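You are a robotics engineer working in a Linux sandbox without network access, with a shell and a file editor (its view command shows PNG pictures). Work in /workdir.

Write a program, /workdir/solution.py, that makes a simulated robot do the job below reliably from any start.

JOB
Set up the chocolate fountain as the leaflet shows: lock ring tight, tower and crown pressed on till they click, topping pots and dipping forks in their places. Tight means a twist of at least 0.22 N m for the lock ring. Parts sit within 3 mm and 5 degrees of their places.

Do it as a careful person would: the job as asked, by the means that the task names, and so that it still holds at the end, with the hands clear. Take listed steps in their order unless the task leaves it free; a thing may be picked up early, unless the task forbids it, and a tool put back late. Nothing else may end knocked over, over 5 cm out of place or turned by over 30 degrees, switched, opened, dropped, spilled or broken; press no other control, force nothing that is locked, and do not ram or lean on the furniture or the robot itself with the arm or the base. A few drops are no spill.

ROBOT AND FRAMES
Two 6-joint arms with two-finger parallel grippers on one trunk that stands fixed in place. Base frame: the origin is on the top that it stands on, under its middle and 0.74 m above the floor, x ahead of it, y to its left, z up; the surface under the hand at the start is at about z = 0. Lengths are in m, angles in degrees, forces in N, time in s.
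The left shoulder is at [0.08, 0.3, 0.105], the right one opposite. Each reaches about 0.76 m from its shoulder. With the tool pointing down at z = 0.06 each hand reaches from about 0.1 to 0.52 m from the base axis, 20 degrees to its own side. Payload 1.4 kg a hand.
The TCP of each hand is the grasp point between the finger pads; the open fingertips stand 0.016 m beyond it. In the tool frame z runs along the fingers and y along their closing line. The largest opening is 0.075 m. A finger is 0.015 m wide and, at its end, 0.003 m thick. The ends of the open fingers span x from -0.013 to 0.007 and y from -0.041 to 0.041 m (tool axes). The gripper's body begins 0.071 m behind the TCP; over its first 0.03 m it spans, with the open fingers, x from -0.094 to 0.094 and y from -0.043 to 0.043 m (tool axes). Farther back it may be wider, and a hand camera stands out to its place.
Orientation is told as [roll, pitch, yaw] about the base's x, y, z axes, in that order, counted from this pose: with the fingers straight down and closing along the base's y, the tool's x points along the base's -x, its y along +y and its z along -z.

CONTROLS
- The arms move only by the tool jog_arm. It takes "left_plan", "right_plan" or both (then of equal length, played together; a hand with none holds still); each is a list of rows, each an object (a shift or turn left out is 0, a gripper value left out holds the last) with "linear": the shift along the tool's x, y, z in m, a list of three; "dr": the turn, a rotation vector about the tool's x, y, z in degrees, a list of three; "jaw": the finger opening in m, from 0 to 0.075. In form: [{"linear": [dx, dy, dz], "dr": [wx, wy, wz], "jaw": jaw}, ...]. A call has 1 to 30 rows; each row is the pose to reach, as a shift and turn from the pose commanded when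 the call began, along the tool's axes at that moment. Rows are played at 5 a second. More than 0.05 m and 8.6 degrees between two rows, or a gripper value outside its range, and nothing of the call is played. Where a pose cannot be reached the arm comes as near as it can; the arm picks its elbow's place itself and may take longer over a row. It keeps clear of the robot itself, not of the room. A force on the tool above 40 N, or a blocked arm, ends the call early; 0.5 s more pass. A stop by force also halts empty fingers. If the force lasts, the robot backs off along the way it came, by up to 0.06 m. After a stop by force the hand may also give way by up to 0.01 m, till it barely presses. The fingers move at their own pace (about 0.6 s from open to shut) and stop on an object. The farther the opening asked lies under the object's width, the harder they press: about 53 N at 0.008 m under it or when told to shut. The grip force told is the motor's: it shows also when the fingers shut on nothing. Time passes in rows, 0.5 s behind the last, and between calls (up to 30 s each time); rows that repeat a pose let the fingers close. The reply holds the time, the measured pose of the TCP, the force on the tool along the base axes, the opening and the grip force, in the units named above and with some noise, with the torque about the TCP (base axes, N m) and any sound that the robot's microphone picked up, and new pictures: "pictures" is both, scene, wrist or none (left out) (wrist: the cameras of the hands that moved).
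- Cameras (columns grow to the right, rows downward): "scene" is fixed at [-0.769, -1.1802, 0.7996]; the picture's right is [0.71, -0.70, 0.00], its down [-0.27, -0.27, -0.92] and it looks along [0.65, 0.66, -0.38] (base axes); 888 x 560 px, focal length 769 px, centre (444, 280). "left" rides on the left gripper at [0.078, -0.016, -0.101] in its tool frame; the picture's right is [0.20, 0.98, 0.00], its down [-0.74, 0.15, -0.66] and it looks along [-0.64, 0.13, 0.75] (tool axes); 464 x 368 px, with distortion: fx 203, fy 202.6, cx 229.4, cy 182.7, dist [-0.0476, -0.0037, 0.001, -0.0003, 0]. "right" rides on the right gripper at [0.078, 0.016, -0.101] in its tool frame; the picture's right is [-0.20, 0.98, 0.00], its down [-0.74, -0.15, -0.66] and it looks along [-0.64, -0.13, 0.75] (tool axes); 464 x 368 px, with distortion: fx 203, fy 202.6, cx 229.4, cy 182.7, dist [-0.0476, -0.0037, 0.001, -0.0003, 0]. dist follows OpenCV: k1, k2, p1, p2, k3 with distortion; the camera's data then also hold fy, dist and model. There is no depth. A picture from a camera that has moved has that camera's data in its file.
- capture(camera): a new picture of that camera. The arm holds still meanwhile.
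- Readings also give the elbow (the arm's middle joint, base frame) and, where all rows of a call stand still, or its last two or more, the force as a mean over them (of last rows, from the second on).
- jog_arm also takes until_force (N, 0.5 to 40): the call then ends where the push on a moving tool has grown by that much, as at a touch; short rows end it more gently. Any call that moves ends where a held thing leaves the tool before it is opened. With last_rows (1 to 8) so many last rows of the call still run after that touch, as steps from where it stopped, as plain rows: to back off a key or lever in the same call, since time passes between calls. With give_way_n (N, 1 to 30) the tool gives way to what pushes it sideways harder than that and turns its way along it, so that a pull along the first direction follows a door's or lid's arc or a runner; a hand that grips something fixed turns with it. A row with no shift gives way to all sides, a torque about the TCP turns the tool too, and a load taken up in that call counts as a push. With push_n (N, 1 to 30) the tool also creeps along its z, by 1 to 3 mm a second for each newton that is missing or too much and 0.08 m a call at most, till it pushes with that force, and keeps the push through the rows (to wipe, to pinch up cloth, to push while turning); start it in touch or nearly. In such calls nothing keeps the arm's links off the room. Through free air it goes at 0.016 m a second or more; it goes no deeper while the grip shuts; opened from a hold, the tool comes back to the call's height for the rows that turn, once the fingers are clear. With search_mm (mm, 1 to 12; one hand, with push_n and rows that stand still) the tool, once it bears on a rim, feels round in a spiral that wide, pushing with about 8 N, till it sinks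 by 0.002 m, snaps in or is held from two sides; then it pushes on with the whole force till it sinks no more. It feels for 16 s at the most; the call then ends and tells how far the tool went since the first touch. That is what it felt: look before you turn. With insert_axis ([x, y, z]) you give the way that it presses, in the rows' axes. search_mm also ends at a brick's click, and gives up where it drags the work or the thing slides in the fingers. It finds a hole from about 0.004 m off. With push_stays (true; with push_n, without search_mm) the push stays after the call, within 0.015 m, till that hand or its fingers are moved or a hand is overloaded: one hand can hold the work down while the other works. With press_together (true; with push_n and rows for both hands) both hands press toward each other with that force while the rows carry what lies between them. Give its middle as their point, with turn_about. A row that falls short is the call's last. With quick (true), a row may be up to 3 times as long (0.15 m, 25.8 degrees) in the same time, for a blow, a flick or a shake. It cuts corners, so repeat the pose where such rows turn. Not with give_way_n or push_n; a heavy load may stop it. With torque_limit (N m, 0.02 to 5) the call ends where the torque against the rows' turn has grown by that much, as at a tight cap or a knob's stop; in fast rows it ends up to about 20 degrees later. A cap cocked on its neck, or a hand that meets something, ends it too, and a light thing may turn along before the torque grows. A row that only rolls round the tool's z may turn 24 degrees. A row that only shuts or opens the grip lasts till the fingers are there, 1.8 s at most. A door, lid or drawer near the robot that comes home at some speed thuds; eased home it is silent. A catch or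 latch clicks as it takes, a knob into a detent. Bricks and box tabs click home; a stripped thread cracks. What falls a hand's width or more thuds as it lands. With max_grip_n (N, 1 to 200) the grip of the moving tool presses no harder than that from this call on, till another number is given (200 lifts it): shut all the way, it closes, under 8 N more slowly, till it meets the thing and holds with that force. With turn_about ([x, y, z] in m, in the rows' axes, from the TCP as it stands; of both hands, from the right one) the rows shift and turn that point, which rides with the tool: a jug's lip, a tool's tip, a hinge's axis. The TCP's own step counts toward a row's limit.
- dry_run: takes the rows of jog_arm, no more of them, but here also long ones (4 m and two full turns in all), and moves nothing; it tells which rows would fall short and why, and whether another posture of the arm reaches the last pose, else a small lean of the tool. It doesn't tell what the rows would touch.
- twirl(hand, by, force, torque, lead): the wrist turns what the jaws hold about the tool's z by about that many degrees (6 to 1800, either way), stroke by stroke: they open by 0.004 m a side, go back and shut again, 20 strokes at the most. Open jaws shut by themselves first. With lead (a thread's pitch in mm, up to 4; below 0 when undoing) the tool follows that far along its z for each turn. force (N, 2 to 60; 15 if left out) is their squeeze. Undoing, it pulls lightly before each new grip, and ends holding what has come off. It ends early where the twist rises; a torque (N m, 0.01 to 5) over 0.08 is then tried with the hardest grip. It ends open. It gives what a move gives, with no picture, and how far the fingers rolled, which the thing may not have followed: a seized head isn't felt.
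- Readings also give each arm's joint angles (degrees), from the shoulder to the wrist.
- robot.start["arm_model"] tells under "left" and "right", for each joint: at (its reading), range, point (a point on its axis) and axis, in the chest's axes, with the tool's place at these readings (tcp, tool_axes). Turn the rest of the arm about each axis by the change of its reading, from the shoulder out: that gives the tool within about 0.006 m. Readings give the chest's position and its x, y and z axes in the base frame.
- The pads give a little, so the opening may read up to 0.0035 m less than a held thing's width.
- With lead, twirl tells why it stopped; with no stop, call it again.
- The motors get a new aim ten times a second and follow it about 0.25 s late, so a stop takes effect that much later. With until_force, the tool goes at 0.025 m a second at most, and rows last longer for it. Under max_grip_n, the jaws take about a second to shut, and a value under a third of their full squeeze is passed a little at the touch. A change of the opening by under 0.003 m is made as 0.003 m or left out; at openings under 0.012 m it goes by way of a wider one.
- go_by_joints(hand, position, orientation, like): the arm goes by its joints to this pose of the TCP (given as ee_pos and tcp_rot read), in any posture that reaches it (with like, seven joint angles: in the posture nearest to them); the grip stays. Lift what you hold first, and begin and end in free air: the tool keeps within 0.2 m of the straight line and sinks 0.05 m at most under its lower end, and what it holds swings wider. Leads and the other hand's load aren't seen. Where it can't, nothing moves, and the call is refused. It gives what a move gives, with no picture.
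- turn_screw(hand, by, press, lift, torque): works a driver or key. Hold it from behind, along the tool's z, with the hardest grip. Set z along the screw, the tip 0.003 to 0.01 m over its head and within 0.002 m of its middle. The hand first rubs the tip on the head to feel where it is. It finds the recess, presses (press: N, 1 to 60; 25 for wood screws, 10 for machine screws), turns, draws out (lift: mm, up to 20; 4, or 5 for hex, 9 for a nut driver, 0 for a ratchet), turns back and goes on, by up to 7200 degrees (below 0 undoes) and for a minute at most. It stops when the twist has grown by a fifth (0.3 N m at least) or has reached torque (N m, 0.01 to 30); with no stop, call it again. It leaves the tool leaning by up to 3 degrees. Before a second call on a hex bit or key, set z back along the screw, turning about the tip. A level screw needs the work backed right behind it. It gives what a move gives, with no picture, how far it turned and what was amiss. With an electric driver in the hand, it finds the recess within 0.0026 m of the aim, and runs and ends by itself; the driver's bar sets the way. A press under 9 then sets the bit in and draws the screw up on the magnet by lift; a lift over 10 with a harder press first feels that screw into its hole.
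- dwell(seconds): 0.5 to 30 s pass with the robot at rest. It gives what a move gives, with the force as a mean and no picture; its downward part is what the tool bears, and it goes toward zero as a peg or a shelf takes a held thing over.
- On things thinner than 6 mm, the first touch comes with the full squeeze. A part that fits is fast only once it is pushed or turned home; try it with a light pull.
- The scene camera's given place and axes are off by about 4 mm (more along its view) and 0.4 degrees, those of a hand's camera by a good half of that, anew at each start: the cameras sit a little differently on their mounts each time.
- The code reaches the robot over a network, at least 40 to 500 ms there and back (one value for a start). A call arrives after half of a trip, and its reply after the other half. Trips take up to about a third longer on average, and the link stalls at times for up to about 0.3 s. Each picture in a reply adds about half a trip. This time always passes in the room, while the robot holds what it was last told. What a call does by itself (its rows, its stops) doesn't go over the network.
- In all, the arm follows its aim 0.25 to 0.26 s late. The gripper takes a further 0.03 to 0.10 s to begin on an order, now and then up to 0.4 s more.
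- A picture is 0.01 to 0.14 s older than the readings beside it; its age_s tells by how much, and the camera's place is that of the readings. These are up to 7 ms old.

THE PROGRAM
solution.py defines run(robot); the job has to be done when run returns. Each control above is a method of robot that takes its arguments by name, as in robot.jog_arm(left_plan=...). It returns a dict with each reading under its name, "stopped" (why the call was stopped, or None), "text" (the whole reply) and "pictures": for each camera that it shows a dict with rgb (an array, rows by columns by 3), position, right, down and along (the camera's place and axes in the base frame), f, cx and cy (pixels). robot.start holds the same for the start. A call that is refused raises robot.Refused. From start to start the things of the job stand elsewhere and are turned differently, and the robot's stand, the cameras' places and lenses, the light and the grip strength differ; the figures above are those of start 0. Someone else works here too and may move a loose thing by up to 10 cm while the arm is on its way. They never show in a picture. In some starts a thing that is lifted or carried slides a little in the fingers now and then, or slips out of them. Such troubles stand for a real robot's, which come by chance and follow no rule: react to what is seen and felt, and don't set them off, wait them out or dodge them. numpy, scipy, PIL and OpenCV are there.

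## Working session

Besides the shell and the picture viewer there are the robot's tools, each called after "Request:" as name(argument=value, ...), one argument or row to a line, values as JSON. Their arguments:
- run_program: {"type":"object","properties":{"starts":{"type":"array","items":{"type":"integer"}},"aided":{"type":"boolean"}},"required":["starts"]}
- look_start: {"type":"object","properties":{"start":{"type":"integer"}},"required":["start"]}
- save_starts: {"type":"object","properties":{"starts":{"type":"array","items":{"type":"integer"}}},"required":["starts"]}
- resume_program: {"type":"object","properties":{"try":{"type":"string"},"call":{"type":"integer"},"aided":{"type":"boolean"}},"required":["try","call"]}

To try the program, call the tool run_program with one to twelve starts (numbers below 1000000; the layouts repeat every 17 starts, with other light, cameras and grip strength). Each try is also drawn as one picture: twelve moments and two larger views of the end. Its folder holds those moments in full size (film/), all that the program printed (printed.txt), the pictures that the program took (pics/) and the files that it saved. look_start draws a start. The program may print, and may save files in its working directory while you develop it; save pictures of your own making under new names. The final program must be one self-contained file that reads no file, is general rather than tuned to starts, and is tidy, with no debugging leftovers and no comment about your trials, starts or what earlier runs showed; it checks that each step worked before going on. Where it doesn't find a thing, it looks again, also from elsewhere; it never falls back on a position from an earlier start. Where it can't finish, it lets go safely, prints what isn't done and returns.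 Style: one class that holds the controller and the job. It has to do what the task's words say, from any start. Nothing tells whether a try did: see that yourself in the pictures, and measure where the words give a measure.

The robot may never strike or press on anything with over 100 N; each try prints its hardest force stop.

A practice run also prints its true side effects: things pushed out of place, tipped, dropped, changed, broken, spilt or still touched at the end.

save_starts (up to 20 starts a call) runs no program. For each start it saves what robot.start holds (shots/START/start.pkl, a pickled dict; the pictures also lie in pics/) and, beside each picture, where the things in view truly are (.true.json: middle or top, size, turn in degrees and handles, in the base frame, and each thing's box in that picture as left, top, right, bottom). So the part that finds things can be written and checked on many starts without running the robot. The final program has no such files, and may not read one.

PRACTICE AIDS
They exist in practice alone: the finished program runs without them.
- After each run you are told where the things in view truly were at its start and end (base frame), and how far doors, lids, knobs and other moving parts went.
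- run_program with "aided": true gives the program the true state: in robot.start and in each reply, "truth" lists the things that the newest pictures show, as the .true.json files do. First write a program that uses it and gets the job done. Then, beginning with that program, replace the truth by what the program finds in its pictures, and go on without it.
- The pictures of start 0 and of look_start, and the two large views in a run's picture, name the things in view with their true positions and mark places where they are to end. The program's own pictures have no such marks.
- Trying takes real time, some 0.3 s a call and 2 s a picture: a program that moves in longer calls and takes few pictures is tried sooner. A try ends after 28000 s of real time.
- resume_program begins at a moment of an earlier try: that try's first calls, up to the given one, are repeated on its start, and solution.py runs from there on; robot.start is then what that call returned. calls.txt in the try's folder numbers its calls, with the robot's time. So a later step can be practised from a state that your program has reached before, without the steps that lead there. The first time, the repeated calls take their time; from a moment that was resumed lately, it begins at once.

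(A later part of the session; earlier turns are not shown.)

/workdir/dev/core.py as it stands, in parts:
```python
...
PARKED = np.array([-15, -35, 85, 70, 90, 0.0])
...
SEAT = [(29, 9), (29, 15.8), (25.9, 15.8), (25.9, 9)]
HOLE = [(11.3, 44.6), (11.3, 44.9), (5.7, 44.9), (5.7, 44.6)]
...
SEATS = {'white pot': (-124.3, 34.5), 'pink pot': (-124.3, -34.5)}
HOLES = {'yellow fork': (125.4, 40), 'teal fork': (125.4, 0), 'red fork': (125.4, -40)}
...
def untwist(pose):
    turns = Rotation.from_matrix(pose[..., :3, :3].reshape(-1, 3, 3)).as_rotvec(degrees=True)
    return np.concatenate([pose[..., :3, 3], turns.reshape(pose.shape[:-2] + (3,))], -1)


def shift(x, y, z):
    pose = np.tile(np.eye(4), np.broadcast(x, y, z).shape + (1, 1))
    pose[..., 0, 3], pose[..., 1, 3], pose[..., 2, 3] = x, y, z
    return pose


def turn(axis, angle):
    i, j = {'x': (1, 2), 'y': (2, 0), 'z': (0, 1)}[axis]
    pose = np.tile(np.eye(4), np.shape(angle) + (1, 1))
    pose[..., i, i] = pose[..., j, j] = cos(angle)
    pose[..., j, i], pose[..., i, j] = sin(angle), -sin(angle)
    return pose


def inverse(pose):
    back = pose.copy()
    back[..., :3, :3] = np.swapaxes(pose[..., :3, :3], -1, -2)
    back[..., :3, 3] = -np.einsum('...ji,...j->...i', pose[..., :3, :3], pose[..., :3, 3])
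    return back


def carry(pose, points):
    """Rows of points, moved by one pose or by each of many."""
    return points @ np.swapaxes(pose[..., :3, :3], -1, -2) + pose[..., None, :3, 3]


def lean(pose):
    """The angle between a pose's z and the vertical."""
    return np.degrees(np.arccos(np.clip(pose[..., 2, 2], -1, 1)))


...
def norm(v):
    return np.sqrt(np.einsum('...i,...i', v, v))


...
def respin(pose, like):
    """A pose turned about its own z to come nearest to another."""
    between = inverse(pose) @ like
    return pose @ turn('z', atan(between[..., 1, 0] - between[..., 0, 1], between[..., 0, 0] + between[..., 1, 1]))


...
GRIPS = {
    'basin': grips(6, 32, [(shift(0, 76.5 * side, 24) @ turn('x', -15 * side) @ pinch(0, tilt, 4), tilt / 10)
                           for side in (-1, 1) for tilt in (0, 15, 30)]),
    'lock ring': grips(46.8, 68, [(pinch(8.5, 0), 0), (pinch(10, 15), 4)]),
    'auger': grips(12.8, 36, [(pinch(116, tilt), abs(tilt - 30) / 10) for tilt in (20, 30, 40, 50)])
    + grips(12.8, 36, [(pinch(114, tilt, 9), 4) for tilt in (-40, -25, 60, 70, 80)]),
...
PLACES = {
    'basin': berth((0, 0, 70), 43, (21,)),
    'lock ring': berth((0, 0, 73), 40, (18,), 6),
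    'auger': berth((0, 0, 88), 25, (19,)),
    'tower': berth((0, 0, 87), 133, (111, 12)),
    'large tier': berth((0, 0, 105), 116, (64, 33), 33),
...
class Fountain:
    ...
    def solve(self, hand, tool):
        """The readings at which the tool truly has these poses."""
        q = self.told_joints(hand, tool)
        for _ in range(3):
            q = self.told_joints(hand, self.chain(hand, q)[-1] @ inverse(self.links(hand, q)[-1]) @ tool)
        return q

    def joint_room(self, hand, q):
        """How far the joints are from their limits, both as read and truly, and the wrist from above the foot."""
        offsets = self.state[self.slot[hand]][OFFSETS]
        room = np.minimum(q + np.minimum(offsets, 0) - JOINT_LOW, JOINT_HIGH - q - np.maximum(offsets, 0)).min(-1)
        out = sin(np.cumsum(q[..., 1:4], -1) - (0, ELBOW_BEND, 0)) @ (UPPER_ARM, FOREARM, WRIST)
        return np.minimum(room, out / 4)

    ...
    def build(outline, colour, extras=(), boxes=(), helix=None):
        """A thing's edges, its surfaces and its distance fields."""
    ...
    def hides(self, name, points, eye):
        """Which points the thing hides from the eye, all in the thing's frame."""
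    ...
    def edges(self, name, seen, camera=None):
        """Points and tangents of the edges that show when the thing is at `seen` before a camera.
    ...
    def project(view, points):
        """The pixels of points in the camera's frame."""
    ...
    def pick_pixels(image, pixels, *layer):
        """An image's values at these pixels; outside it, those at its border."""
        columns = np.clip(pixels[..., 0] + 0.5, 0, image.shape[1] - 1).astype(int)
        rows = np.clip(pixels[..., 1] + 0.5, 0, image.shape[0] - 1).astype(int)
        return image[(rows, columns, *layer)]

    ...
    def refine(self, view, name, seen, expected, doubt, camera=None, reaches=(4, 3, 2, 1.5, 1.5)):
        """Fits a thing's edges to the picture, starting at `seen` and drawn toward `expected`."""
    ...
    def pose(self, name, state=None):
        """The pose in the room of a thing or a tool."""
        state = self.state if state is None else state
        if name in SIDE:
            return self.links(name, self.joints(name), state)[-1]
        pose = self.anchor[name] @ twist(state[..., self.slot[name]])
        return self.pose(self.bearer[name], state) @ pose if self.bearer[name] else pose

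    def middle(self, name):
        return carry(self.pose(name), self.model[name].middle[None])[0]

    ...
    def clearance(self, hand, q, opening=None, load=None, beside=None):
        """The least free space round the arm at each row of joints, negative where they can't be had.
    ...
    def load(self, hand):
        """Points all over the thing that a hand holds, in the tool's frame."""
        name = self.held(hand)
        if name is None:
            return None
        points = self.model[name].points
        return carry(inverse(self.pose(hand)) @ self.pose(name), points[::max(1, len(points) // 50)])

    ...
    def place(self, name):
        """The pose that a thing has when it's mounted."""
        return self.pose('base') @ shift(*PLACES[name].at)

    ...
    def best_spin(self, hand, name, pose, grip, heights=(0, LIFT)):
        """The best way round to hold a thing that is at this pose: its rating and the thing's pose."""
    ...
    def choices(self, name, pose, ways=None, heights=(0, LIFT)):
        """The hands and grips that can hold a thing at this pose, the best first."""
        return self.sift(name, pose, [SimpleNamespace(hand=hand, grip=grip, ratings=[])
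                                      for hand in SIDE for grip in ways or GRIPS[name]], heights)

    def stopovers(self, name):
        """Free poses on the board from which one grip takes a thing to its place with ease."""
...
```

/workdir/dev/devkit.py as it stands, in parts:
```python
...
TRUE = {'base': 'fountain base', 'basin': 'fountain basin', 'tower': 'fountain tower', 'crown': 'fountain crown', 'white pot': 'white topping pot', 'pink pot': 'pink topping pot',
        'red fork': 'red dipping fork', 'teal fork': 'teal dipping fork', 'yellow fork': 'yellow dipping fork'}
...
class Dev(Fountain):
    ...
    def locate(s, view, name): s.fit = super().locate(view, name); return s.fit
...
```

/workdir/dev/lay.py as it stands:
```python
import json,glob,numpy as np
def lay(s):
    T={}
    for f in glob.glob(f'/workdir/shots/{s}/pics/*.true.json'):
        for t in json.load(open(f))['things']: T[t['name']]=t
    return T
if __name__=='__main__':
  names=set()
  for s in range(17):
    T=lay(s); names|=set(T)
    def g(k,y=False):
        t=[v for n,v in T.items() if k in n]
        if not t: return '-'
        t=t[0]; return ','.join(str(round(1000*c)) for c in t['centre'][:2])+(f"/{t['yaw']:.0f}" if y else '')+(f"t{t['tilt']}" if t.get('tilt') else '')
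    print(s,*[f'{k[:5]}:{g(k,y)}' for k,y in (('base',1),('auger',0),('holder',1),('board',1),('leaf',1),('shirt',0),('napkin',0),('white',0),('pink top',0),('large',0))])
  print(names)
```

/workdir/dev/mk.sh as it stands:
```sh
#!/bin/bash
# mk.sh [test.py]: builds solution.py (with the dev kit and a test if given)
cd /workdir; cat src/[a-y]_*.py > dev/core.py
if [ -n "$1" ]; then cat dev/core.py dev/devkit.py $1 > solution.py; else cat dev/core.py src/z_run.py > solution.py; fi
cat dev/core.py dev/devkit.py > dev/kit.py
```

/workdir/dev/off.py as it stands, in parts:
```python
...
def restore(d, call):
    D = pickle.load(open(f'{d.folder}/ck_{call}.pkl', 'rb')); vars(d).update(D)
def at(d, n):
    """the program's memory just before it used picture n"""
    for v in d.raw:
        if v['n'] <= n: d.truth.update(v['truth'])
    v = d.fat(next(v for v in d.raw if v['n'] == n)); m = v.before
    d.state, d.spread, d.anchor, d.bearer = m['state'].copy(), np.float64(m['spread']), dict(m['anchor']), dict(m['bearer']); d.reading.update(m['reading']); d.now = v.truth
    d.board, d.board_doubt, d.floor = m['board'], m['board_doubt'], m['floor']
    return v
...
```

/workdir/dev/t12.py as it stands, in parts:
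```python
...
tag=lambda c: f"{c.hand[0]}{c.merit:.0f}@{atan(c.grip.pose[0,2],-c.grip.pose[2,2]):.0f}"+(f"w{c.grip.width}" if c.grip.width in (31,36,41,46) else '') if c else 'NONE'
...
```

```bash
cd /workdir; f() { sed 's/  */ /g; s/\[ /[/g' runs/033_start$1/dev.txt | cut -c1-${W:-200}; }; echo 55; f 55 | sed -n '/CK basin/,$p' | head -30; echo 64; f 64 | sed -n '/CK basin/,$p' | head -50
```

```text
55
[110] CK basin t=237 wall 1071 cpu 152 rss 269 free 1245
[110] fetch lock ring False ('left', 11, 0, 46.8)
[112] l lock ring: NO unseen [111.2 9.4 19.2] lean 0.2 true [116 59 19] 0
[116] l lock ring: NO unseen [111.2 9.4 19.2] lean 0.2 true [116 59 19] 0
[120] fetch lock ring False ('left', 12, 0, 46.8)
[122] l lock ring: NO unseen [111.2 9.4 19.2] lean 0.2 true [116 59 19] 0
[124] l lock ring: NO unseen [111.2 9.4 19.2] lean 0.2 true [116 59 19] 0
[128] fetch lock ring False ('left', 12, 0, 46.8)
[130] l lock ring: NO unseen [111.2 9.4 19.2] lean 0.2 true [116 59 19] 0
[132] l lock ring: NO unseen [111.2 9.4 19.2] lean 0.2 true [116 59 19] 0
[136] fetch lock ring False ('left', 12, 0, 46.8)
[138] l lock ring: NO unseen [111.2 9.4 19.2] lean 0.2 true [116 59 19] 0
[141] l lock ring: NO unseen [111.2 9.4 19.2] lean 0.2 true [116 59 19] 0
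[145] fetch lock ring False ('left', 11, 0, 46.8)
[147] l lock ring: NO unseen [111.2 9.4 19.2] lean 0.2 true [116 59 19] 0
[151] l lock ring: NO unseen [111.2 9.4 19.2] lean 0.2 true [116 59 19] 0
[155] fetch lock ring False ('left', 11, 0, 46.8)
[157] l lock ring: NO unseen [111.2 9.3 19.2] lean 0.2 true [116 59 19] 0
[160] l lock ring: NO unseen [111.2 9.3 19.2] lean 0.2 true [116 59 19] 0
[164] fetch lock ring False ('left', 11, 0, 46.8)
[166] l lock ring: NO unseen [111.2 9.3 19.2] lean 0.2 true [116 59 19] 0
[168] l lock ring: NO unseen [111.2 9.3 19.2] lean 0.2 true [116 59 19] 0
[172] fetch lock ring False ('left', 10, 0, 46.8)
[174] l lock ring: NO unseen [111.2 9.3 19.2] lean 0.2 true [116 59 19] 0
[177] l lock ring: NO unseen [111.2 9.3 19.2] lean 0.2 true [116 59 19] 0
[181] fetch lock ring False ('left', 10, 0, 46.8)
[183] l lock ring: NO unseen [111.2 9.3 19.2] lean 0.2 true [116 59 19] 0
[185] l lock ring: NO unseen [111.2 9.3 19.2] lean 0.2 true [116 59 19] 0
[189] fetch lock ring False ('left', 10, 0, 46.8)
[191] l lock ring: NO unseen [111.2 9.3 19.2] lean 0.2 true [116 59 19] 0
64
[109] CK basin t=219 wall 836 cpu 131 rss 278 free 1280
[109] fetch lock ring False ('right', 20, 15, 46.8)
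[118] gap 45.6 46.8 [0. 0.1 -0.2 -0.3 0.1 0.1]
[126] align 0.8 -0.5 0.1 [0.2 0.7 109.5] lean 0.1 true [-1 0 111] 0
[128] sink 7 [1.1 4.8 0.2] [-1.5, -1.5, -2.1] [0.4 1.1 96.8] lean 0.2 true [0 0 98] 0
[132] released [0.59, 0.58]
[146] stroke 29 [0.02, 0.03, 0.08] [63.9 10.4 97.4 73.6 87.4 -83.1] [-0. 0.5 97.5] lean 0.1 true [0 0 97] 0
[153] stroke 29 [-0.5, -0.31, 0.13] [63.8 10.6 97.3 73.8 87.7 -82.5] [-0. 0.5 97.3] lean 0.2 true [0 0 96] 0
[160] stroke 29 [-0.27, -0.2, 0.05] [63.8 10.6 97. 73.9 87.5 -82.5] [0.1 0.5 96.2] lean 0.2 true [0 0 95] 0
[163] l lock ring: NO 0.43 n225 s2 [0.1 0.5 96.2] lean 0.2 true [0 0 95] 0
[163] l lock ring: NO 0.44 n222 s1 [0.1 0.5 96.2] lean 0.2 true [0 0 95] 0
[166] l lock ring: NO 0.44 n201 s5 [0.1 0.5 96.1] lean 0.2 true [0 0 95] 0
[166] l lock ring: NO 0.50 n208 s2 [0.1 0.5 96.1] lean 0.2 true [0 0 95] 0
[167] FORGET lock ring [0.2 0.5 96.1] lean 0.1 true [0 0 95] 0
[179] SEARCH lock ring 0/0 0s WRONG [0.228, 0.031, 0.095]
[228] SEARCH lock ring 0/25 4s WRONG [0.228, 0.031, 0.095]
[282] SEARCH lock ring 0/17 5s WRONG [0.228, 0.031, 0.095]
[282] INSTALL lock ring False 
[282] CK lock ring t=590 wall 1542 cpu 171 rss 278 free 1405
[283] CK end t=600 wall 1551 cpu 171 rss 278 free 1405
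```

```bash
cd /workdir; f() { sed 's/  */ /g; s/\[ /[/g' runs/033_start$1/dev.txt | cut -c1-${W:-220}; }; echo 57; f 57 | sed -n '/CK white pot/,$p' | head -14; echo 62; f 62 | sed -n '/CK white pot/,$p' | head -30; grep -h "CK prepare" runs/033*/dev.txt | tail -3
```

```text
57
[455] CK white pot t=919 wall 2564 cpu 338 rss 274 free 1612
[455] fetch pink pot False ('left', 7, 30, 47)
[465] gap 46.2 47 [0.4 0.1 1.3 0. 0.2 0.2]
[467] INSTALL pink pot False [252.7 342.5 56.1] lean 15.3 true [254 337 57] 15
[467] CK pink pot t=936 wall 2627 cpu 361 rss 274 free 1618
[468] CK end t=963 wall 2652 cpu 363 rss 274 free 1622
62
[454] CK white pot t=812 wall 2321 cpu 290 rss 262 free 1625
[454] fetch pink pot False ('left', 20, 30, 47)
[464] gap 46.2 47 [-1. -0.7 -0.6 0.1 -0.2 -0. ]
[472] align 0.8 -0.8 0.3 [-4.5 128.9 44.1] lean 0.3 true [-6 129 45] 3
[474] sink 0 [1.5 1.4 0.5] [0.1, 0.2, 0.5] [-2.7 128. 35.4] lean 0.5 true [-4 128 36] 3
[478] released [0.42, 0.45]
[478] FORGET pink pot [-2.6 128. 35.4] lean 0.5 true [-4 127 34] 0
[489] SEARCH pink pot 0/0 0s WRONG [0.212, 0.163, 0.034]
[537] SEARCH pink pot 0/0 1s WRONG [0.212, 0.163, 0.034]
[586] SEARCH pink pot 0/0 1s WRONG [0.212, 0.163, 0.034]
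[586] INSTALL pink pot False 
[586] CK pink pot t=1082 wall 2688 cpu 310 rss 262 free 1816
[587] CK end t=1088 wall 2694 cpu 310 rss 262 free 1815
[86] CK prepare True t=157 wall 727 cpu 123 rss 278 free 1307
[85] CK prepare True t=178 wall 922 cpu 137 rss 266 free 1261
[84] CK prepare True t=185 wall 952 cpu 138 rss 270 free 1264
```

```bash
cd /workdir; for s in 54 56 57 58 59 61 62 63 65 67; do echo "== $s"; sed 's/  */ /g; s/\[ /[/g' runs/033_start$s/dev.txt | grep -E "FORGET|NO|!!|WRONG|CRASH|fetch.*True" | grep -v "'heard'\|torque against\|twist" | cut -c1-150 | head -14; done
```

```text
== 54
[185] !! jog_arm stopped in row 7 (left hand): the torque grew by the amount asked; the commanded pose is now the measured one {'stopped in row 7 (lef
[414] NO ROUTE left [-14. 33. 73.2 76.8 88.3 -70.2] [67.3 37.7 66.4 79. 89.2 -1.1] [-6.6 -7. ]
[449] r white pot: NO 0.37 n125 s1 [-38.7 -121.8 34.6] lean 0.2 true [-39 -122 34] 1
[449] r white pot: NO 0.46 n122 s1 [-38.7 -121.8 34.6] lean 0.2 true [-39 -122 34] 1
[453] fetch pink pot True ('left', 20, 30, 47)
[534] l yellow fork: NO 0.38 n58 s3 [-33.5 126.7 110.5] lean 0.1 true [-35 126 111] 1
[534] l yellow fork: NO 0.36 n58 s0 [-33.5 126.7 110.5] lean 0.1 true [-35 126 111] 1
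[537] l yellow fork: NO 0.19 n51 s1 [-36. 127.9 94. ] lean 0.6 true [-36 127 96] 1
[537] l yellow fork: NO 0.21 n50 s0 [-36. 127.9 94. ] lean 0.6 true [-36 127 96] 1
[540] l yellow fork: NO 0.00 n34 s0 [-36.5 126.9 71.7] lean 0.3 true [-36 126 73] 1
[540] l yellow fork: NO 0.12 n56 s4 [-36.5 126.9 71.7] lean 0.3 true [-36 126 73] 1
== 56
[183] !! jog_arm stopped in row 7 (left hand): the torque grew by the amount asked; the commanded pose is now the measured one {'stopped in row 7 (lef
[288] l large tier: NO 0.73 n215 s41 [-1. -0.6 192.8] lean 0.3 true [0 -1 189] 1
== 57
[184] !! jog_arm stopped in row 6 (left hand): the torque grew by the amount asked; the commanded pose is now the measured one {'stopped in row 6 (lef
[222] r tower: NO 0.33 n238 s26 [213.4 -170.6 29.1] lean 94.6 true [174 -178 28] 95
[222] r tower: NO 0.35 n220 s17 [213.4 -170.6 29.1] lean 94.6 true [174 -178 28] 95
[223] FORGET tower [213.6 -170.8 29.1] lean 94.6 true [174 -178 28] 95
== 58
[189] !! jog_arm stopped in row 7 (left hand): the torque grew by the amount asked; the commanded pose is now the measured one {'stopped in row 7 (lef
[225] l tower: NO 0.12 n384 s1 [228.5 -203.4 27.8] lean 94.5 true [202 -252 29] 95
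[225] l tower: NO 0.20 n398 s25 [228.5 -203.4 27.8] lean 94.5 true [202 -252 29] 95
[226] FORGET tower [228.5 -203.4 27.8] lean 94.5 true [202 -252 29] 95
[365] r small tier: NO 0.43 n239 s1 [191.5 -306.7 17.9] lean 1.9 true [190 -306 21] 0
[365] r small tier: NO 0.48 n248 s1 [191.5 -306.7 17.9] lean 1.9 true [190 -306 21] 0
[366] FORGET small tier [191.5 -306.7 17.9] lean 1.9 true [190 -306 21] 0
[555] l yellow fork: NO 0.35 n54 s1 [95.3 -92.2 110.7] lean 0.1 true [96 -91 110] 0
[555] l yellow fork: NO 0.47 n54 s1 [95.3 -92.2 110.7] lean 0.1 true [96 -91 110] 0
== 59
[185] !! jog_arm stopped in row 8 (left hand): the torque grew by the amount asked; the commanded pose is now the measured one {'stopped in row 8 (lef
[365] fetch crown True ('right', 16, 0, 49)
[466] l pink pot: NO 0.36 n147 s1 [-31.8 122.7 36.8] lean 0.9 true [-34 124 39] 3
[466] l pink pot: NO 0.51 n146 s1 [-31.8 122.7 36.8] lean 0.9 true [-34 124 39] 3
== 61
[170] !! jog_arm stopped in row 7 (left hand): the torque grew by the amount asked; the commanded pose is now the measured one {'stopped in row 7 (lef
[256] l large tier: NO 0.17 n375 s2 [-23.2 -185.4 22.2] lean 0.5 true [-33 -270 23] 0
[256] l large tier: NO 0.22 n336 s21 [-23.2 -185.4 22.2] lean 0.5 true [-33 -270 23] 0
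[257] FORGET large tier [-23. -185.4 22.2] lean 0.5 true [-33 -277 23] 0
[427] l pink pot: NO 0.42 n216 s0 [209.6 320.4 22.7] lean 3.4 true [209 319 24] 0
[432] NO ROUTE left [-16.4 43.5 58.4 80.9 74. 80. ] [78.2 28.5 85.1 79.3 94.8 -29.3] [0.6 -7. ]
[439] l pink pot: NO 0.35 n189 s5 [24. -145.7 32.8] lean 0.3 true [22 -147 34] 0
[478] r pink pot: NO unseen [-127.2 -12.4 36.7] lean 0.4 true [-127 -13 37] 1
== 62
[179] !! jog_arm stopped in row 7 (left hand): the torque grew by the amount asked; the commanded pose is now the measured one {'stopped in row 7 (lef
[236] r tower: NO unseen [-0.2 -0.4 167.5] lean 0.0 true [1 2 167] 0
[255] r tower: NO unseen [-0.5 -0.2 164.6] lean 0.3 true [-1 0 166] 0
[260] r tower: NO unseen [0.6 0. 166.9] lean 0.3 true [0 1 168] 0
[263] r tower: NO unseen [0.4 -0.1 155.3] lean 0.2 true [0 0 156] 1
[288] r large tier: NO 0.10 n385 s3 [73.5 -264.3 21.2] lean 0.4 true [18 -298 23] 0
[288] r large tier: NO 0.15 n347 s10 [73.5 -264.3 21.2] lean 0.4 true [18 -298 23] 0
[289] FORGET large tier [73.6 -264.1 21.2] lean 0.3 true [18 -298 23] 0
[478] FORGET pink pot [-2.6 128. 35.4] lean 0.5 true [-4 127 34] 0
[489] SEARCH pink pot 0/0 0s WRONG [0.212, 0.163, 0.034]
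[537] SEARCH pink pot 0/0 1s WRONG [0.212, 0.163, 0.034]
[586] SEARCH pink pot 0/0 1s WRONG [0.212, 0.163, 0.034]
== 63
[190] !! jog_arm stopped in row 8 (right hand): the torque grew by the amount asked; the commanded pose is now the measured one {'stopped in row 8 (ri
[225] fetch tower True ('right', 2, -75, 36)
[227] r tower: NO 0.15 n333 s9 [143.3 -187.1 27.1] lean 93.8 true [119 -225 29] 95
[227] r tower: NO 0.25 n336 s23 [143.3 -187.1 27.1] lean 93.8 true [119 -225 29] 95
[228] FORGET tower [143.3 -187.3 27.1] lean 93.8 true [119 -225 29] 95
[419] !! jog_arm None {'left hand out of reach, approached as far as the arm can': 'row 1 (row 1: joint 4 at its end (1 is at the shoulder); short by 
[420] !! jog_arm None {'left hand out of reach, approached as far as the arm can': 'row 1 (row 1: joint 4 at its end (1 is at the shoulder); short by 
[499] l yellow fork: NO 0.29 n14 s0 [37.8 -126.3 73.5] lean 0.1 true [39 -125 74] 1
[499] l yellow fork: NO 0.38 n13 s1 [37.8 -126.3 73.5] lean 0.1 true [39 -125 74] 1
[571] r red fork: NO 0.35 n37 s1 [-42.3 -125.5 73.1] lean 0.1 true [-41 -125 74] 1
[571] r red fork: NO 0.40 n37 s1 [-42.3 -125.5 73.1] lean 0.1 true [-41 -125 74] 1
== 65
[182] !! jog_arm stopped in row 8 (left hand): the torque grew by the amount asked; the commanded pose is now the measured one {'stopped in row 8 (lef
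[219] l tower: NO 0.21 n256 s3 [179.9 -80.6 28.5] lean 94.0 true [124 -41 29] 95
[219] l tower: NO 0.21 n257 s2 [179.9 -80.6 28.5] lean 94.0 true [124 -41 29] 95
[220] FORGET tower [179.9 -80.7 28.5] lean 94.0 true [124 -41 29] 95
== 67
[184] !! jog_arm stopped in row 7 (left hand): the torque grew by the amount asked; the commanded pose is now the measured one {'stopped in row 7 (lef
[437] fetch pink pot True ('left', 21, 30, 47)
[485] r pink pot: NO 0.36 n174 s3 [72.4 -105.9 33.7] lean 0.2 true [74 -104 35] 2
```

```bash
cd /workdir; for s in 54 56 57 58 59 61 62 63 65 67; do echo "== $s" $(grep -E "released|INSTALL|sink|hook|stroke|post" runs/033_start$s/dev.txt | awk '{ if ($2=="sink") printf "s"; else if ($2=="hook") printf "h"; else if ($2=="stroke") printf "t"; else if ($2=="post") printf ($3=="None"?"P!":"p"); else if ($2=="released") {gsub(/[\[,]|0\./,"",$3); printf "(%s)",$3} else printf "%s ", substr($3,1,2) }'); done; cat dev/show.py
```

```text
== 54 ss(63)ba s(71)ttttttlo ss(64)au ss(74)(78)to ps(82)la ps(78)me ph(78)sm psss(73)cr s(77)ps(69)wh s(58)ps(61)pi pss(73)ye pss(73)te pss(73)re
== 56 sss(6)ba s(74)ttttttlo ss(69)au ss(71)(75)to ps(71)la ps(57)me phhh(8)sm ps(78)cr s(74)wh s(66)pi pss(64)ye pss(72)te pss(62)re
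== 57 ss(62)ba s(75)ttttttlo ss(58)au ss(74)(71)to ps(71)la ps(75)me ph(82)sm ps(78)cr s(73)wh pi
== 58 ss(63)ba s(68)ttttttlo ss(57)au ss(76)(68)to ps(65)la ps(65)me phhh(5)sm ps(72)cr s(7)wh s(65)pi pss(72)ye pss(75)te pss(6)re
== 59 ss(66)ba s(71)ttttttlo sss(66)au ss(71)(75)to ps(74)la ps(72)me ph(72)sm s(77)ps(7)cr s(75)wh s(62)pi pss(75)ye pss(78)te pss(72)re
== 61 ss(57)ba s(74)ttttttlo sss(57)au ss(67)(65)to ps(8)la ps(73)me ph(72)sm ps(72)cr s(56)wh s(7)ps(54)pi pss(79)ye pss(69)te pss(75)re
== 62 ss(56)ba s(71)ttttttlo ss(67)au spss(69)(65)to ps(73)la ps(54)me phh(69)sm ps(65)cr ss(54)wh s(42)pi
== 63 ss(63)ba s(67)ttttttlo ss(61)au ss(8)(64)to ps(76)la ps(73)me ph(71)sm ps(67)cr s(81)wh s(46)pi pss(68)ye pss(72)te pss(58)re
== 65 ss(47)ba s(69)ttttttlo ss(67)au ss(68)(63)to ps(76)la ps(76)me ph(71)sm ps(75)cr s(57)wh s(45)pi pss(73)ye pss(7)te pss(55)re
== 67 ss(51)ba s(68)ttttttlo ss(58)au ss(64)(71)to ps(67)la ps(63)me phh(66)sm ps(74)cr s(68)wh s(55)ps(62)pi pss(71)ye pss(77)te pss(8)re
from off import *
import sys
# show.py RUN k cols crop n1 n2 ... (n:name draws only that thing; n- draws nothing)
d=load(sys.argv[1]); k,cols,crop=map(int,sys.argv[2:5]); ims=[]
for a in sys.argv[5:]:
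    n=int(a.split(':')[0].rstrip('-')); v=after(d,n); names=[] if a.endswith('-') else [x for x in d.anchor if a.split(':')[1] in x] if ':' in a else None
    ims.append(draw(d,v,names,k,crop=crop or None))
save(ims,cols)
```

```bash
cd /workdir/dev; python3 show.py 033_start62 3 2 400 478:pink\ p 478- && cp ../v/a.png ../v/b.png; python3 show.py 033_start64 3 2 400 163:lock 163- ; python3 -c "
import cv2,numpy as np
cv2.imwrite('/workdir/v/a.png',np.vstack([cv2.imread('/workdir/v/b.png'),cv2.imread('/workdir/v/a.png')]))"; cd ..; for s in 56 58 62 67; do sed 's/  */ /g; s/\[ /[/g' runs/033_start$s/dev.txt | sed -n '/fetch small/,/CK small/p' | grep -E "align|hook|post" | cut -c1-150; done
```

```text
[357] post left -1.1 [24.7 -52. 125.3 44.7 81.9 61. ]
[364] align 1.6 -1.2 0.4 [0.8 0.8 219.7] lean 14.4 true [1 1 220] 14
[367] align 0.4 -0.9 0.3 [2.1 0.4 219.6] lean 14.1 true [2 0 220] 14
[370] hook [2.3 24.2 1. ] [0.7, -0.6, 4.1] [2.3 1.1 213.8] lean 1.0 true [3 1 214] 1
[375] align 1.2 -1.6 0.7 [0.8 -0.3 219.2] lean 14.3 true [1 0 220] 14
[378] align 0.8 -0.7 0.3 [1.4 -0.6 220.1] lean 14.3 true [2 -1 220] 14
[381] hook [2.1 24.3 0.6] [0.5, -0.6, 3.0] [2.2 0. 213.8] lean 0.6 true [3 0 214] 1
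[387] align 1.3 -0.7 0.1 [-3.3 -0.4 219.5] lean 13.9 true [-3 -1 220] 14
[392] align 0.3 0.8 0.1 [-2.3 0.2 221.3] lean 14.1 true [-2 0 222] 14
[395] hook [1. 9.8 1. ] [-1.0, -0.1, -1.5] [-0.8 -0.4 199.3] lean 1.0 true [-1 -1 200] 1
[394] post left -0.9 [1.8 -54. 125. 61.4 48.9 45.9]
[401] align 0.7 -0.1 0.2 [2. 0.7 220.5] lean 14.0 true [3 1 220] 14
[404] hook [1.5 24.6 0.5] [0.8, -0.9, 5.5] [1.5 -0.2 214.1] lean 0.6 true [2 0 214] 1
[410] align 1.6 -1.0 0.2 [0.2 -0.9 219.9] lean 13.8 true [1 -1 220] 14
[413] align 0.7 0.4 0.5 [1.5 -1. 221.1] lean 14.4 true [3 -1 221] 15
[416] hook [1.3 24.7 0.7] [-0.1, -1.5, 2.8] [0.9 -0.9 214.2] lean 0.7 true [2 -1 214] 1
[420] align 0.9 -2.0 0.4 [-0.1 -1.5 218.7] lean 13.6 true [1 -1 219] 14
[423] align 0.2 -0.2 0.2 [1. -2.1 220.3] lean 13.9 true [2 -2 220] 14
[426] hook [1.5 14.4 1. ] [0.6, -0.8, -0.6] [-0.7 -1. 203.9] lean 1.1 true [1 -1 204] 1
[376] post left -1.0 [15.5 -49. 129.3 61.9 64.6 61. ]
[383] align 0.3 1.4 0.3 [-1.9 1.5 221.9] lean 13.8 true [-2 2 222] 14
[386] hook [3. 25.1 0.9] [-1.0, 0.1, 5.1] [-2.1 2.1 214.6] lean 0.9 true [-3 3 215] 1
[390] align 0.9 -0.2 0.8 [3.1 -0.7 220.1] lean 13.8 true [3 0 220] 14
[393] hook [1.6 9.6 2.1] [0.8, 1.7, -0.2] [-0.1 -1.2 199.1] lean 2.1 true [0 -1 199] 2
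[345] post left -1.0 [29.2 -42.1 115. 65.1 83. 55.7]
[352] align 0.6 -2.9 0.6 [1.8 0.4 217.7] lean 14.1 true [3 0 218] 15
[357] align 0.5 0.2 0.1 [2. -0.2 220.9] lean 14.1 true [2 -1 221] 15
[360] hook [4.2 25. 1.3] [0.4, 0.5, 5.7] [4.2 -0.1 214.5] lean 1.4 true [4 -1 215] 2
[366] align 1.2 0.3 0.7 [-3.5 0.5 220.5] lean 13.5 true [-3 0 221] 13
[371] align 0.9 -0.2 0.5 [-1.6 1. 220.4] lean 14.1 true [-2 1 221] 14
[374] hook [0.6 14.3 1. ] [0.0, -1.1, -1.6] [-0.5 -0.1 203.8] lean 1.0 true [0 -1 204] 1
```

View /workdir/v/a.png

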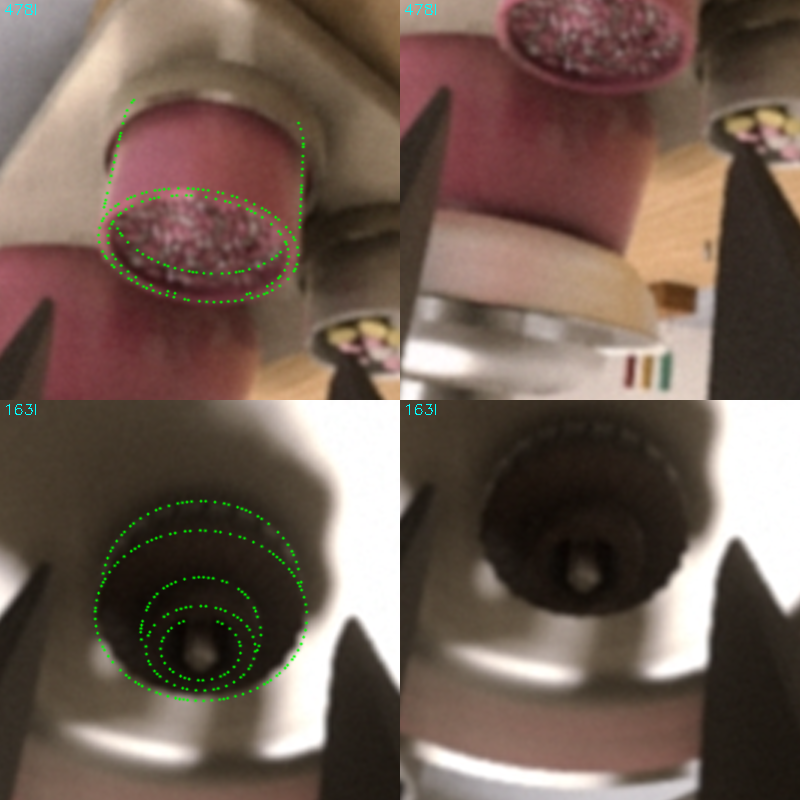

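```bash
cd /workdir; sed 's/  */ /g; s/\[ /[/g' runs/033_start63/dev.txt | sed -n '/CK crown/,/CK pink/p' | cut -c1-330; cd dev; ./mk.sh; cat > t30.py <<'EOF'
from t12 import *
d=load('033_start57'); restore(d,455); n='pink pot'; w=PLACES[n]
print(d.place(n)[:3,3], d.middle(n), lean(d.pose(n)))
print('final',[tag(c) for c in d.choices(n,d.place(n),heights=(w.end,w.clear))])
print('first',[tag(c) for c in d.choices(n,d.pose(n))])
print(len(list(d.stopovers(n))))
restore(d,467); h='left'
grip = SimpleNamespace(pose=inverse(d.pose(n)) @ d.pose(h), opening=66)
print(untwist(inverse(respin(GRIPS[n][3].pose,grip.pose))@grip.pose), d.best_spin(h,n,d.place(n),grip,(w.end,w.clear))[0])
tools=d.place(n)@turn('z',np.arange(0,360,10.))@grip.pose; q=d.solve(h,tools)
for a,x in enumerate(q): 
    if d.joint_room(h,x)>-5: print(a*10,x,d.joint_room(h,x).round(),d.clearance(h,x[None],66,beside=PARKED))
EOF
python3 t30.py
```

```text
[413] CK crown t=989 wall 2725 cpu 380 rss 277 free 2012
[413] fetch white pot False ('left', 21, -15, 47)
[419] !! jog_arm None {'left hand out of reach, approached as far as the arm can': 'row 1 (row 1: joint 4 at its end (1 is at the shoulder); short by 0.004 m and 1.0 degrees)'}
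[420] !! jog_arm None {'left hand out of reach, approached as far as the arm can': 'row 1 (row 1: joint 4 at its end (1 is at the shoulder); short by 0.007 m and 0.0 degrees)'}
[420] fetch white pot False ('left', 21, -15, 47)
[428] gap 46.2 47 [-0.4 0. -0.3 -0. 0. 0.2]
[436] align 0.8 1.1 0.5 [36.8 123.7 46.1] lean 0.5 true [37 124 45] 1
[438] sink 0 [1.7 1.4 0.4] [0.1, -0.5, 2.6] [34.8 122.7 35.4] lean 0.4 true [35 123 34] 0
[442] released [0.81, 0.81]
[442] INSTALL white pot True [36.2 123.8 34. ] lean 0.0 true [34 123 34] 0
[442] CK white pot t=1047 wall 2825 cpu 391 rss 277 free 2011
[442] fetch pink pot False ('left', 21, 30, 47)
[450] gap 46.3 47 [0.7 -0.3 0.9 0. 0. 0. ]
[458] align 0.2 0.0 0.3 [-32.7 124.5 45. ] lean 0.3 true [-35 125 46] 2
[460] sink 0 [3.1 0.6 0.4] [0.9, 0.2, 0.0] [-31. 122.3 34.6] lean 0.4 true [-34 122 35] 1
[464] released [0.46, 0.48]
[464] INSTALL pink pot True [-32.8 124.8 34. ] lean 0.0 true [-34 123 34] 0
[464] CK pink pot t=1084 wall 2886 cpu 398 rss 277 free 2180
[184.1 205.4  18. ] [472.2 422.7  19.7] 16.34317142982996
final ['l9@0', 'l5@30', 'l2@-15', 'l-1@40']
first ['l20@30', 'l19@40']
0
[-0.4 -0.2  3.2 -5.4  1.3 -0. ] -inf
0 [ 28.4 -42.8 149.2  49.8  67.7 -48.3] 26.0 [-61.2]
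10 [ 31.1 -45.9 150.4  47.4  72.3 -35.6] 24.0 [-145.5]
20 [ 34.5 -48.3 151.3  45.7  77.9 -23. ] 23.0 [-228.8]
30 [ 38.3 -49.6 151.8  44.8  84.3 -10.5] 23.0 [-306.]
40 [ 42.3 -49.9 151.9  44.5  91.    1.9] 23.0 [-283.1]
50 [ 46.2 -49.  151.5  45.   97.5  14.2] 23.0 [-210.4]
60 [ 49.7 -47.1 150.8  46.2 103.5  26.6] 24.0 [-120.9]
70 [ 52.7 -44.3 149.7  48.1 108.6  38.9] 25.0 [-28.5]
80 [ 54.9 -40.9 148.2  50.5 112.7  51.2] 27.0 [-18.]
90 [ 56.4 -37.1 146.6  53.4 115.5  63.4] 28.0 [-16.4]
100 [ 57.3 -33.  144.7  56.6 117.3  75.3] 26.0 [-21.4]
110 [ 57.6 -29.1 142.8  60.  117.9  86.8] 23.0 [-21.8]
120 [ 57.3 -25.2 140.9  63.3 117.6  97.7] 19.0 [-22.]
130 [ 56.6 -21.7 139.1  66.4 116.5 108. ] 10.0 [-21.]
140 [ 55.5 -18.5 137.4  69.2 114.8 117.6] 0.0 [-24.]
300 [  25.4  -19.8  138.5   68.9   63.4 -118.2] -1.0 [-16.5]
310 [  24.6  -23.2  140.3   65.9   61.8 -108. ] 10.0 [-15.]
320 [ 24.2 -26.9 142.2  62.7  60.9 -97.1] 20.0 [-14.8]
330 [ 24.3 -30.9 144.1  59.3  61.  -85.5] 23.0 [-10.6]
340 [ 25.  -35.  145.9  55.9  62.  -73.4] 27.0 [-2.4]
350 [ 26.4 -39.1 147.7  52.6  64.2 -60.9] 27.0 [2.4]
```

```bash
cd /workdir/dev; cat > t31.py <<'EOF'
from off import *
import sys
for run in sys.argv[1:]:
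    d=load(run); T={}
    for v in d.raw: T.update(v['truth'])
    b=T['fountain base']; B=shift(*(1000*np.array(b['centre'])*[1,1,0]))@turn('z',b['yaw']); out=[]
    for n in [*HOLES,*SEATS]:
        t=T[TRUE[n]]; p=carry(inverse(B),1000*np.array([t['centre']]))[0]-(*PLACES[n].at[:2],0)
        out.append(f"{n[:2]} {p} {norm(p[:2]):.1f} t{t['tilt']}")
    print(run[-7:],*out,sep=' | ')
print(T[TRUE['yellow fork']]); print(d.first['truth'][0]); print([ (t['name'],t['tilt']) for t in d.first['truth'] if 'fork' in t['name']])
EOF
python3 t31.py 033_start{54,56,58,59,61,63,65,67} | sed 's/  */ /g'; cat ../start0/pics/000_scene.json | head -c 600
```

```text
start54 | ye [ 2.3 -0.5 73. ] 2.4 t5 | te [-1.3 -0.7 74. ] 1.5 t0 | re [ 1.2 -3.6 74. ] 3.8 t4 | wh [ 2. 0.3 34. ] 2.0 t0 | pi [ 1.4 1.2 34. ] 1.8 t0
start56 | ye [-1.4 -1. 74. ] 1.7 t0 | te [ 0.6 2. 74. ] 2.1 t4 | re [ 0.6 0. 74. ] 0.6 t0 | wh [ 1.3 0.5 34. ] 1.4 t0 | pi [ 2.3 0.5 34. ] 2.4 t0
start58 | ye [-0.2 -1.9 74. ] 1.9 t0 | te [-0.6 -1.7 74. ] 1.8 t0 | re [-1.3 -0.2 74. ] 1.3 t0 | wh [ 2.7 -0.2 34. ] 2.7 t0 | pi [ 2. 1.7 34. ] 2.6 t0
start59 | ye [ 1.6 -2. 74. ] 2.6 t2 | te [-3.4 -1. 73. ] 3.5 t5 | re [-0.4 -2. 74. ] 2.0 t4 | wh [ 2.3 0.5 34. ] 2.4 t0 | pi [ 2.3 1.5 34. ] 2.7 t0
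start61 | ye [-1.5 0.1 74. ] 1.5 t0 | te [ 0.9 -2.1 74. ] 2.3 t4 | re [ 1.1 2.4 74. ] 2.6 t2 | wh [ 2.3 0.9 34. ] 2.5 t0 | pi [ 2.5 -0.2 34. ] 2.5 t0
start63 | ye [-0.4 -1. 74. ] 1.1 t0 | te [-3.4 1. 73. ] 3.5 t5 | re [-2.4 -1. 74. ] 2.6 t4 | wh [ 1.3 -0.5 34. ] 1.4 t0 | pi [ 1.3 0.5 34. ] 1.4 t0
start65 | ye [-3.8 2.4 73. ] 4.5 t5 | te [-3.2 -0.5 73. ] 3.2 t4 | re [-3.1 -0.5 73. ] 3.2 t5 | wh [ 1.7 -1.2 34. ] 2.1 t0 | pi [ 1.9 0.1 34. ] 1.9 t0
start67 | ye [-0.9 0.9 74. ] 1.3 t0 | te [-1.7 0.7 74. ] 1.8 t0 | re [ 2. 1.1 74. ] 2.3 t4 | wh [ 1.2 -1.4 34. ] 1.8 t0 | pi [ 2.2 0.2 34. ] 2.2 t0
{'name': 'yellow dipping fork', 'centre': [0.134, 0.139, 0.074], 'size': [0.012, 0.012, 0.105], 'yaw': -2.0, 'tilt': 0, 'foot_top_z': [0.021, 0.126]}
{'name': 'fountain base', 'centre': [0.215, 0.036, 0.06], 'size': [0.32, 0.144, 0.103], 'yaw': 110.0, 'tilt': 0, 'foot_top_z': [0.008, 0.111]}
[('red dipping fork', 0), ('teal dipping fork', 0), ('yellow dipping fork', 0), ('fork holder', 0)]
{"position": [-0.769, -1.1802, 0.7996], "right": [0.7142, -0.7, 0.0], "down": [-0.269, -0.2744, -0.9232], "along": [0.6462, 0.6594, -0.3843], "f": 769.3, "cx": 444.0, "cy": 280.0, "age_s": 0.091}
```

View /workdir/runs/033_start59/film.png

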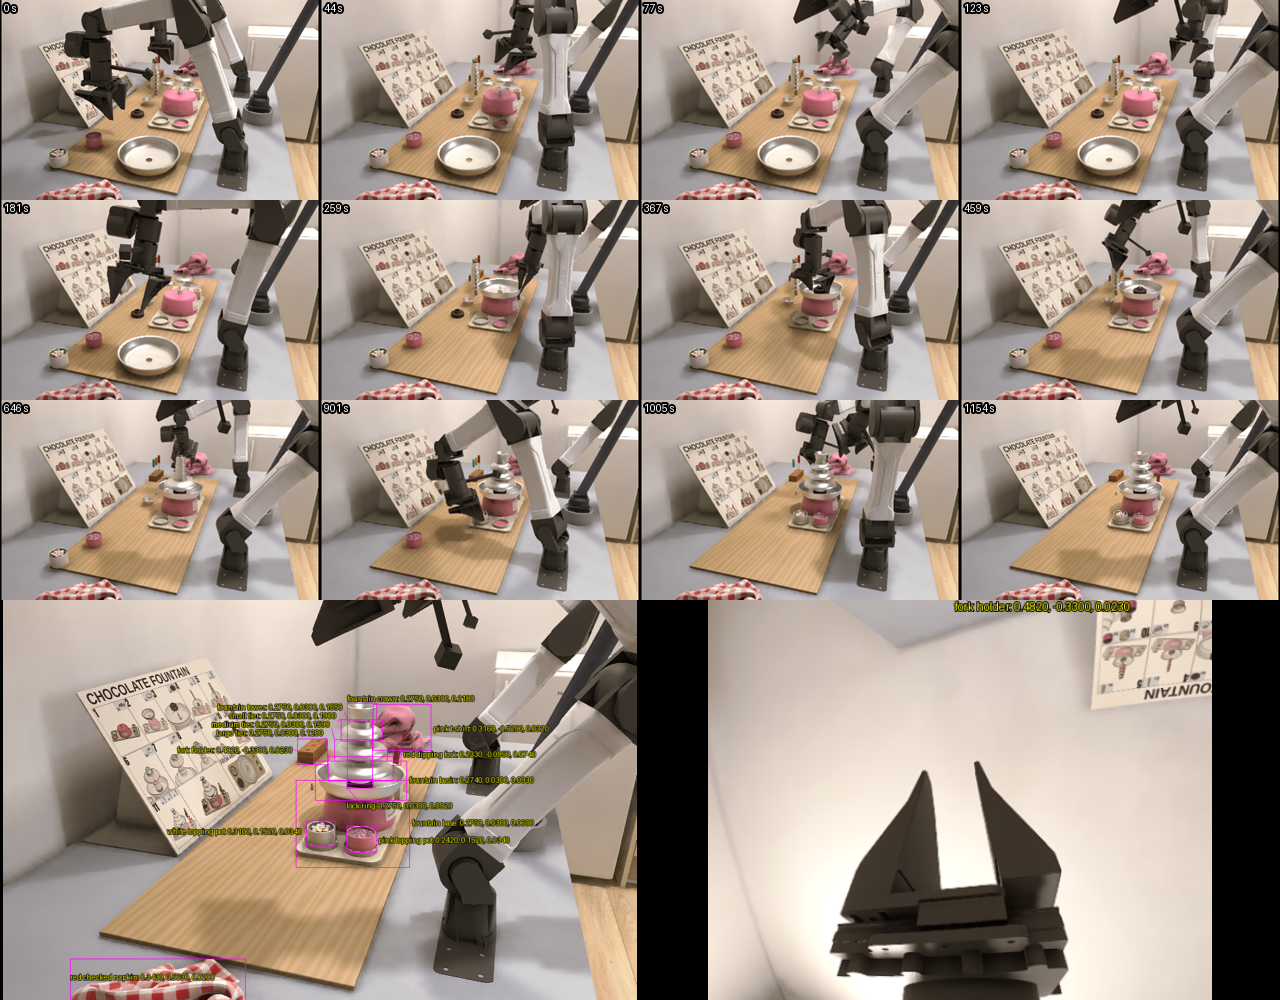

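```bash
cd /workdir/dev; cat > t32.py <<'EOF'
from off import *
import sys, copy
# fit the seats and the holes on their own, against the rest of the base
res={}
for run in sys.argv[1:]:
    d=load(run); d.quiet=True
    parts={k:d.build([(r,z) for r,z in (SEAT if k in SEATS else HOLE)],'pale') for k in [*SEATS,*HOLES]}
    for v in d.raw:
        if 'base' not in v['before']['anchor'] or v['n']<40 or v['n']>100: continue
        v=at(d,v['n']); f=d.locate(v,'base')
        if not f or f.share<.5: continue
        for k,m in parts.items():
            at_=(*{**SEATS,**HOLES}[k],0); Z=f.seen@shift(*at_)
            if norm(Z[:3,3])>300: continue
            d.model['x']=m; eye=inverse(f.seen)[:3,3]
            p=d.edges('x',Z)[0]
            if d.hides('base',p+at_,eye).mean()>.2 or d.pick_pixels(v.free,d.project(v,carry(Z,p))).mean()<.9: continue
            g=d.refine(v,'x',Z,Z,np.diag([9,9,1e-4,1e-4,1e-4,1e-4]),None,(3,2,1.5,1.5))
            if g.share>.4: res.setdefault(k,[]).append((inverse(f.seen)@g.seen)[:2,3])
for k,x in res.items(): print(k,len(x),np.median(x,0),np.std(x,0))
EOF
python3 t32.py 033_start{54,56,58,59,61,63,65,67}; python3 show.py 033_start63 3 2 0 436:base 442 >/dev/null; python3 -c "
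import cv2; a=cv2.imread('/workdir/v/a.png'); print(a.shape); cv2.imwrite('/workdir/v/a.png',np.hstack([a[:640,300:1100],a[:640,1692:2492]])) if (np:=__import__('numpy')) else 0"
```

```text
(1104, 2784, 3)Traceback (most recent call last):
  File "/workdir/dev/t32.py", line 16, in <module>
    p=d.edges('x',Z)[0]
      ~~~~~~~^^^^^^^
  File "/workdir/dev/kit.py", line 443, in edges
    x, y, r, z, slope = model.sides[::stride].T
    ^^^^^^^^^^^^^^^^^
ValueError: not enough values to unpack (expected 5, got 0)
```

View /workdir/v/a.png

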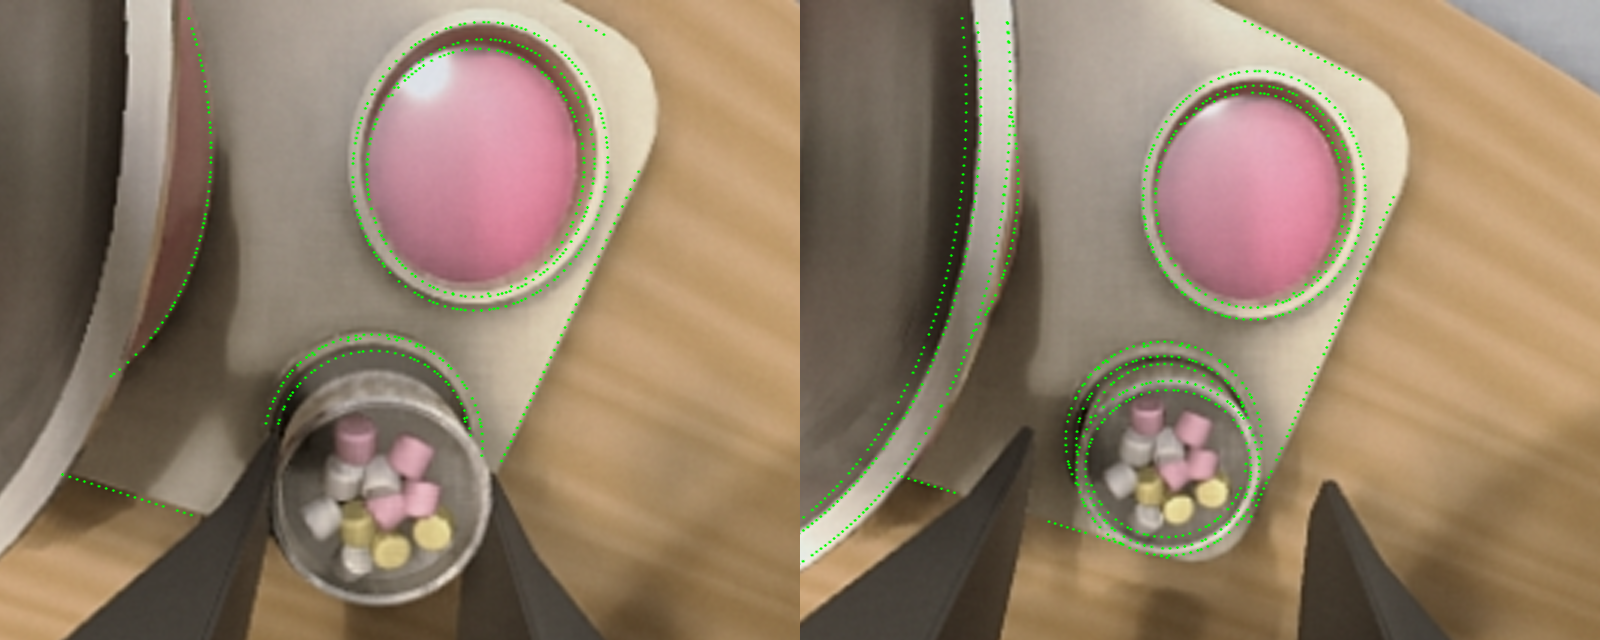

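```bash
cd /workdir/dev; sed -i "s/for k in \[\*SEATS,\*HOLES\]}/for k in [*SEATS,*HOLES]}\n    for m in parts.values(): m.sides=m.sides if len(m.sides) else np.array([[0,0,.01,0,0.]])/; s/or v\['n'\]>100/or v['n']>300/; s/np.median(x,0),np.std(x,0)/np.median(x,0).round(2).tolist(),np.std(x,0)/" t32.py; time python3 t32.py 033_start{54,56,58,59,61,63,65,67}
```

```text
yellow fork 57 [125.49, 40.08] [0.1 0.1]
teal fork 44 [125.5, -0.02] [0.2 0.1]
red fork 33 [125.52, -40.12] [0.1 0.2]
pink pot 18 [-124.32, -34.24] [0.3 0.4]
white pot 14 [-124.22, 34.52] [0.5 0.3]
real	2m47.448s
user	2m40.270s
sys	0m7.110s
```

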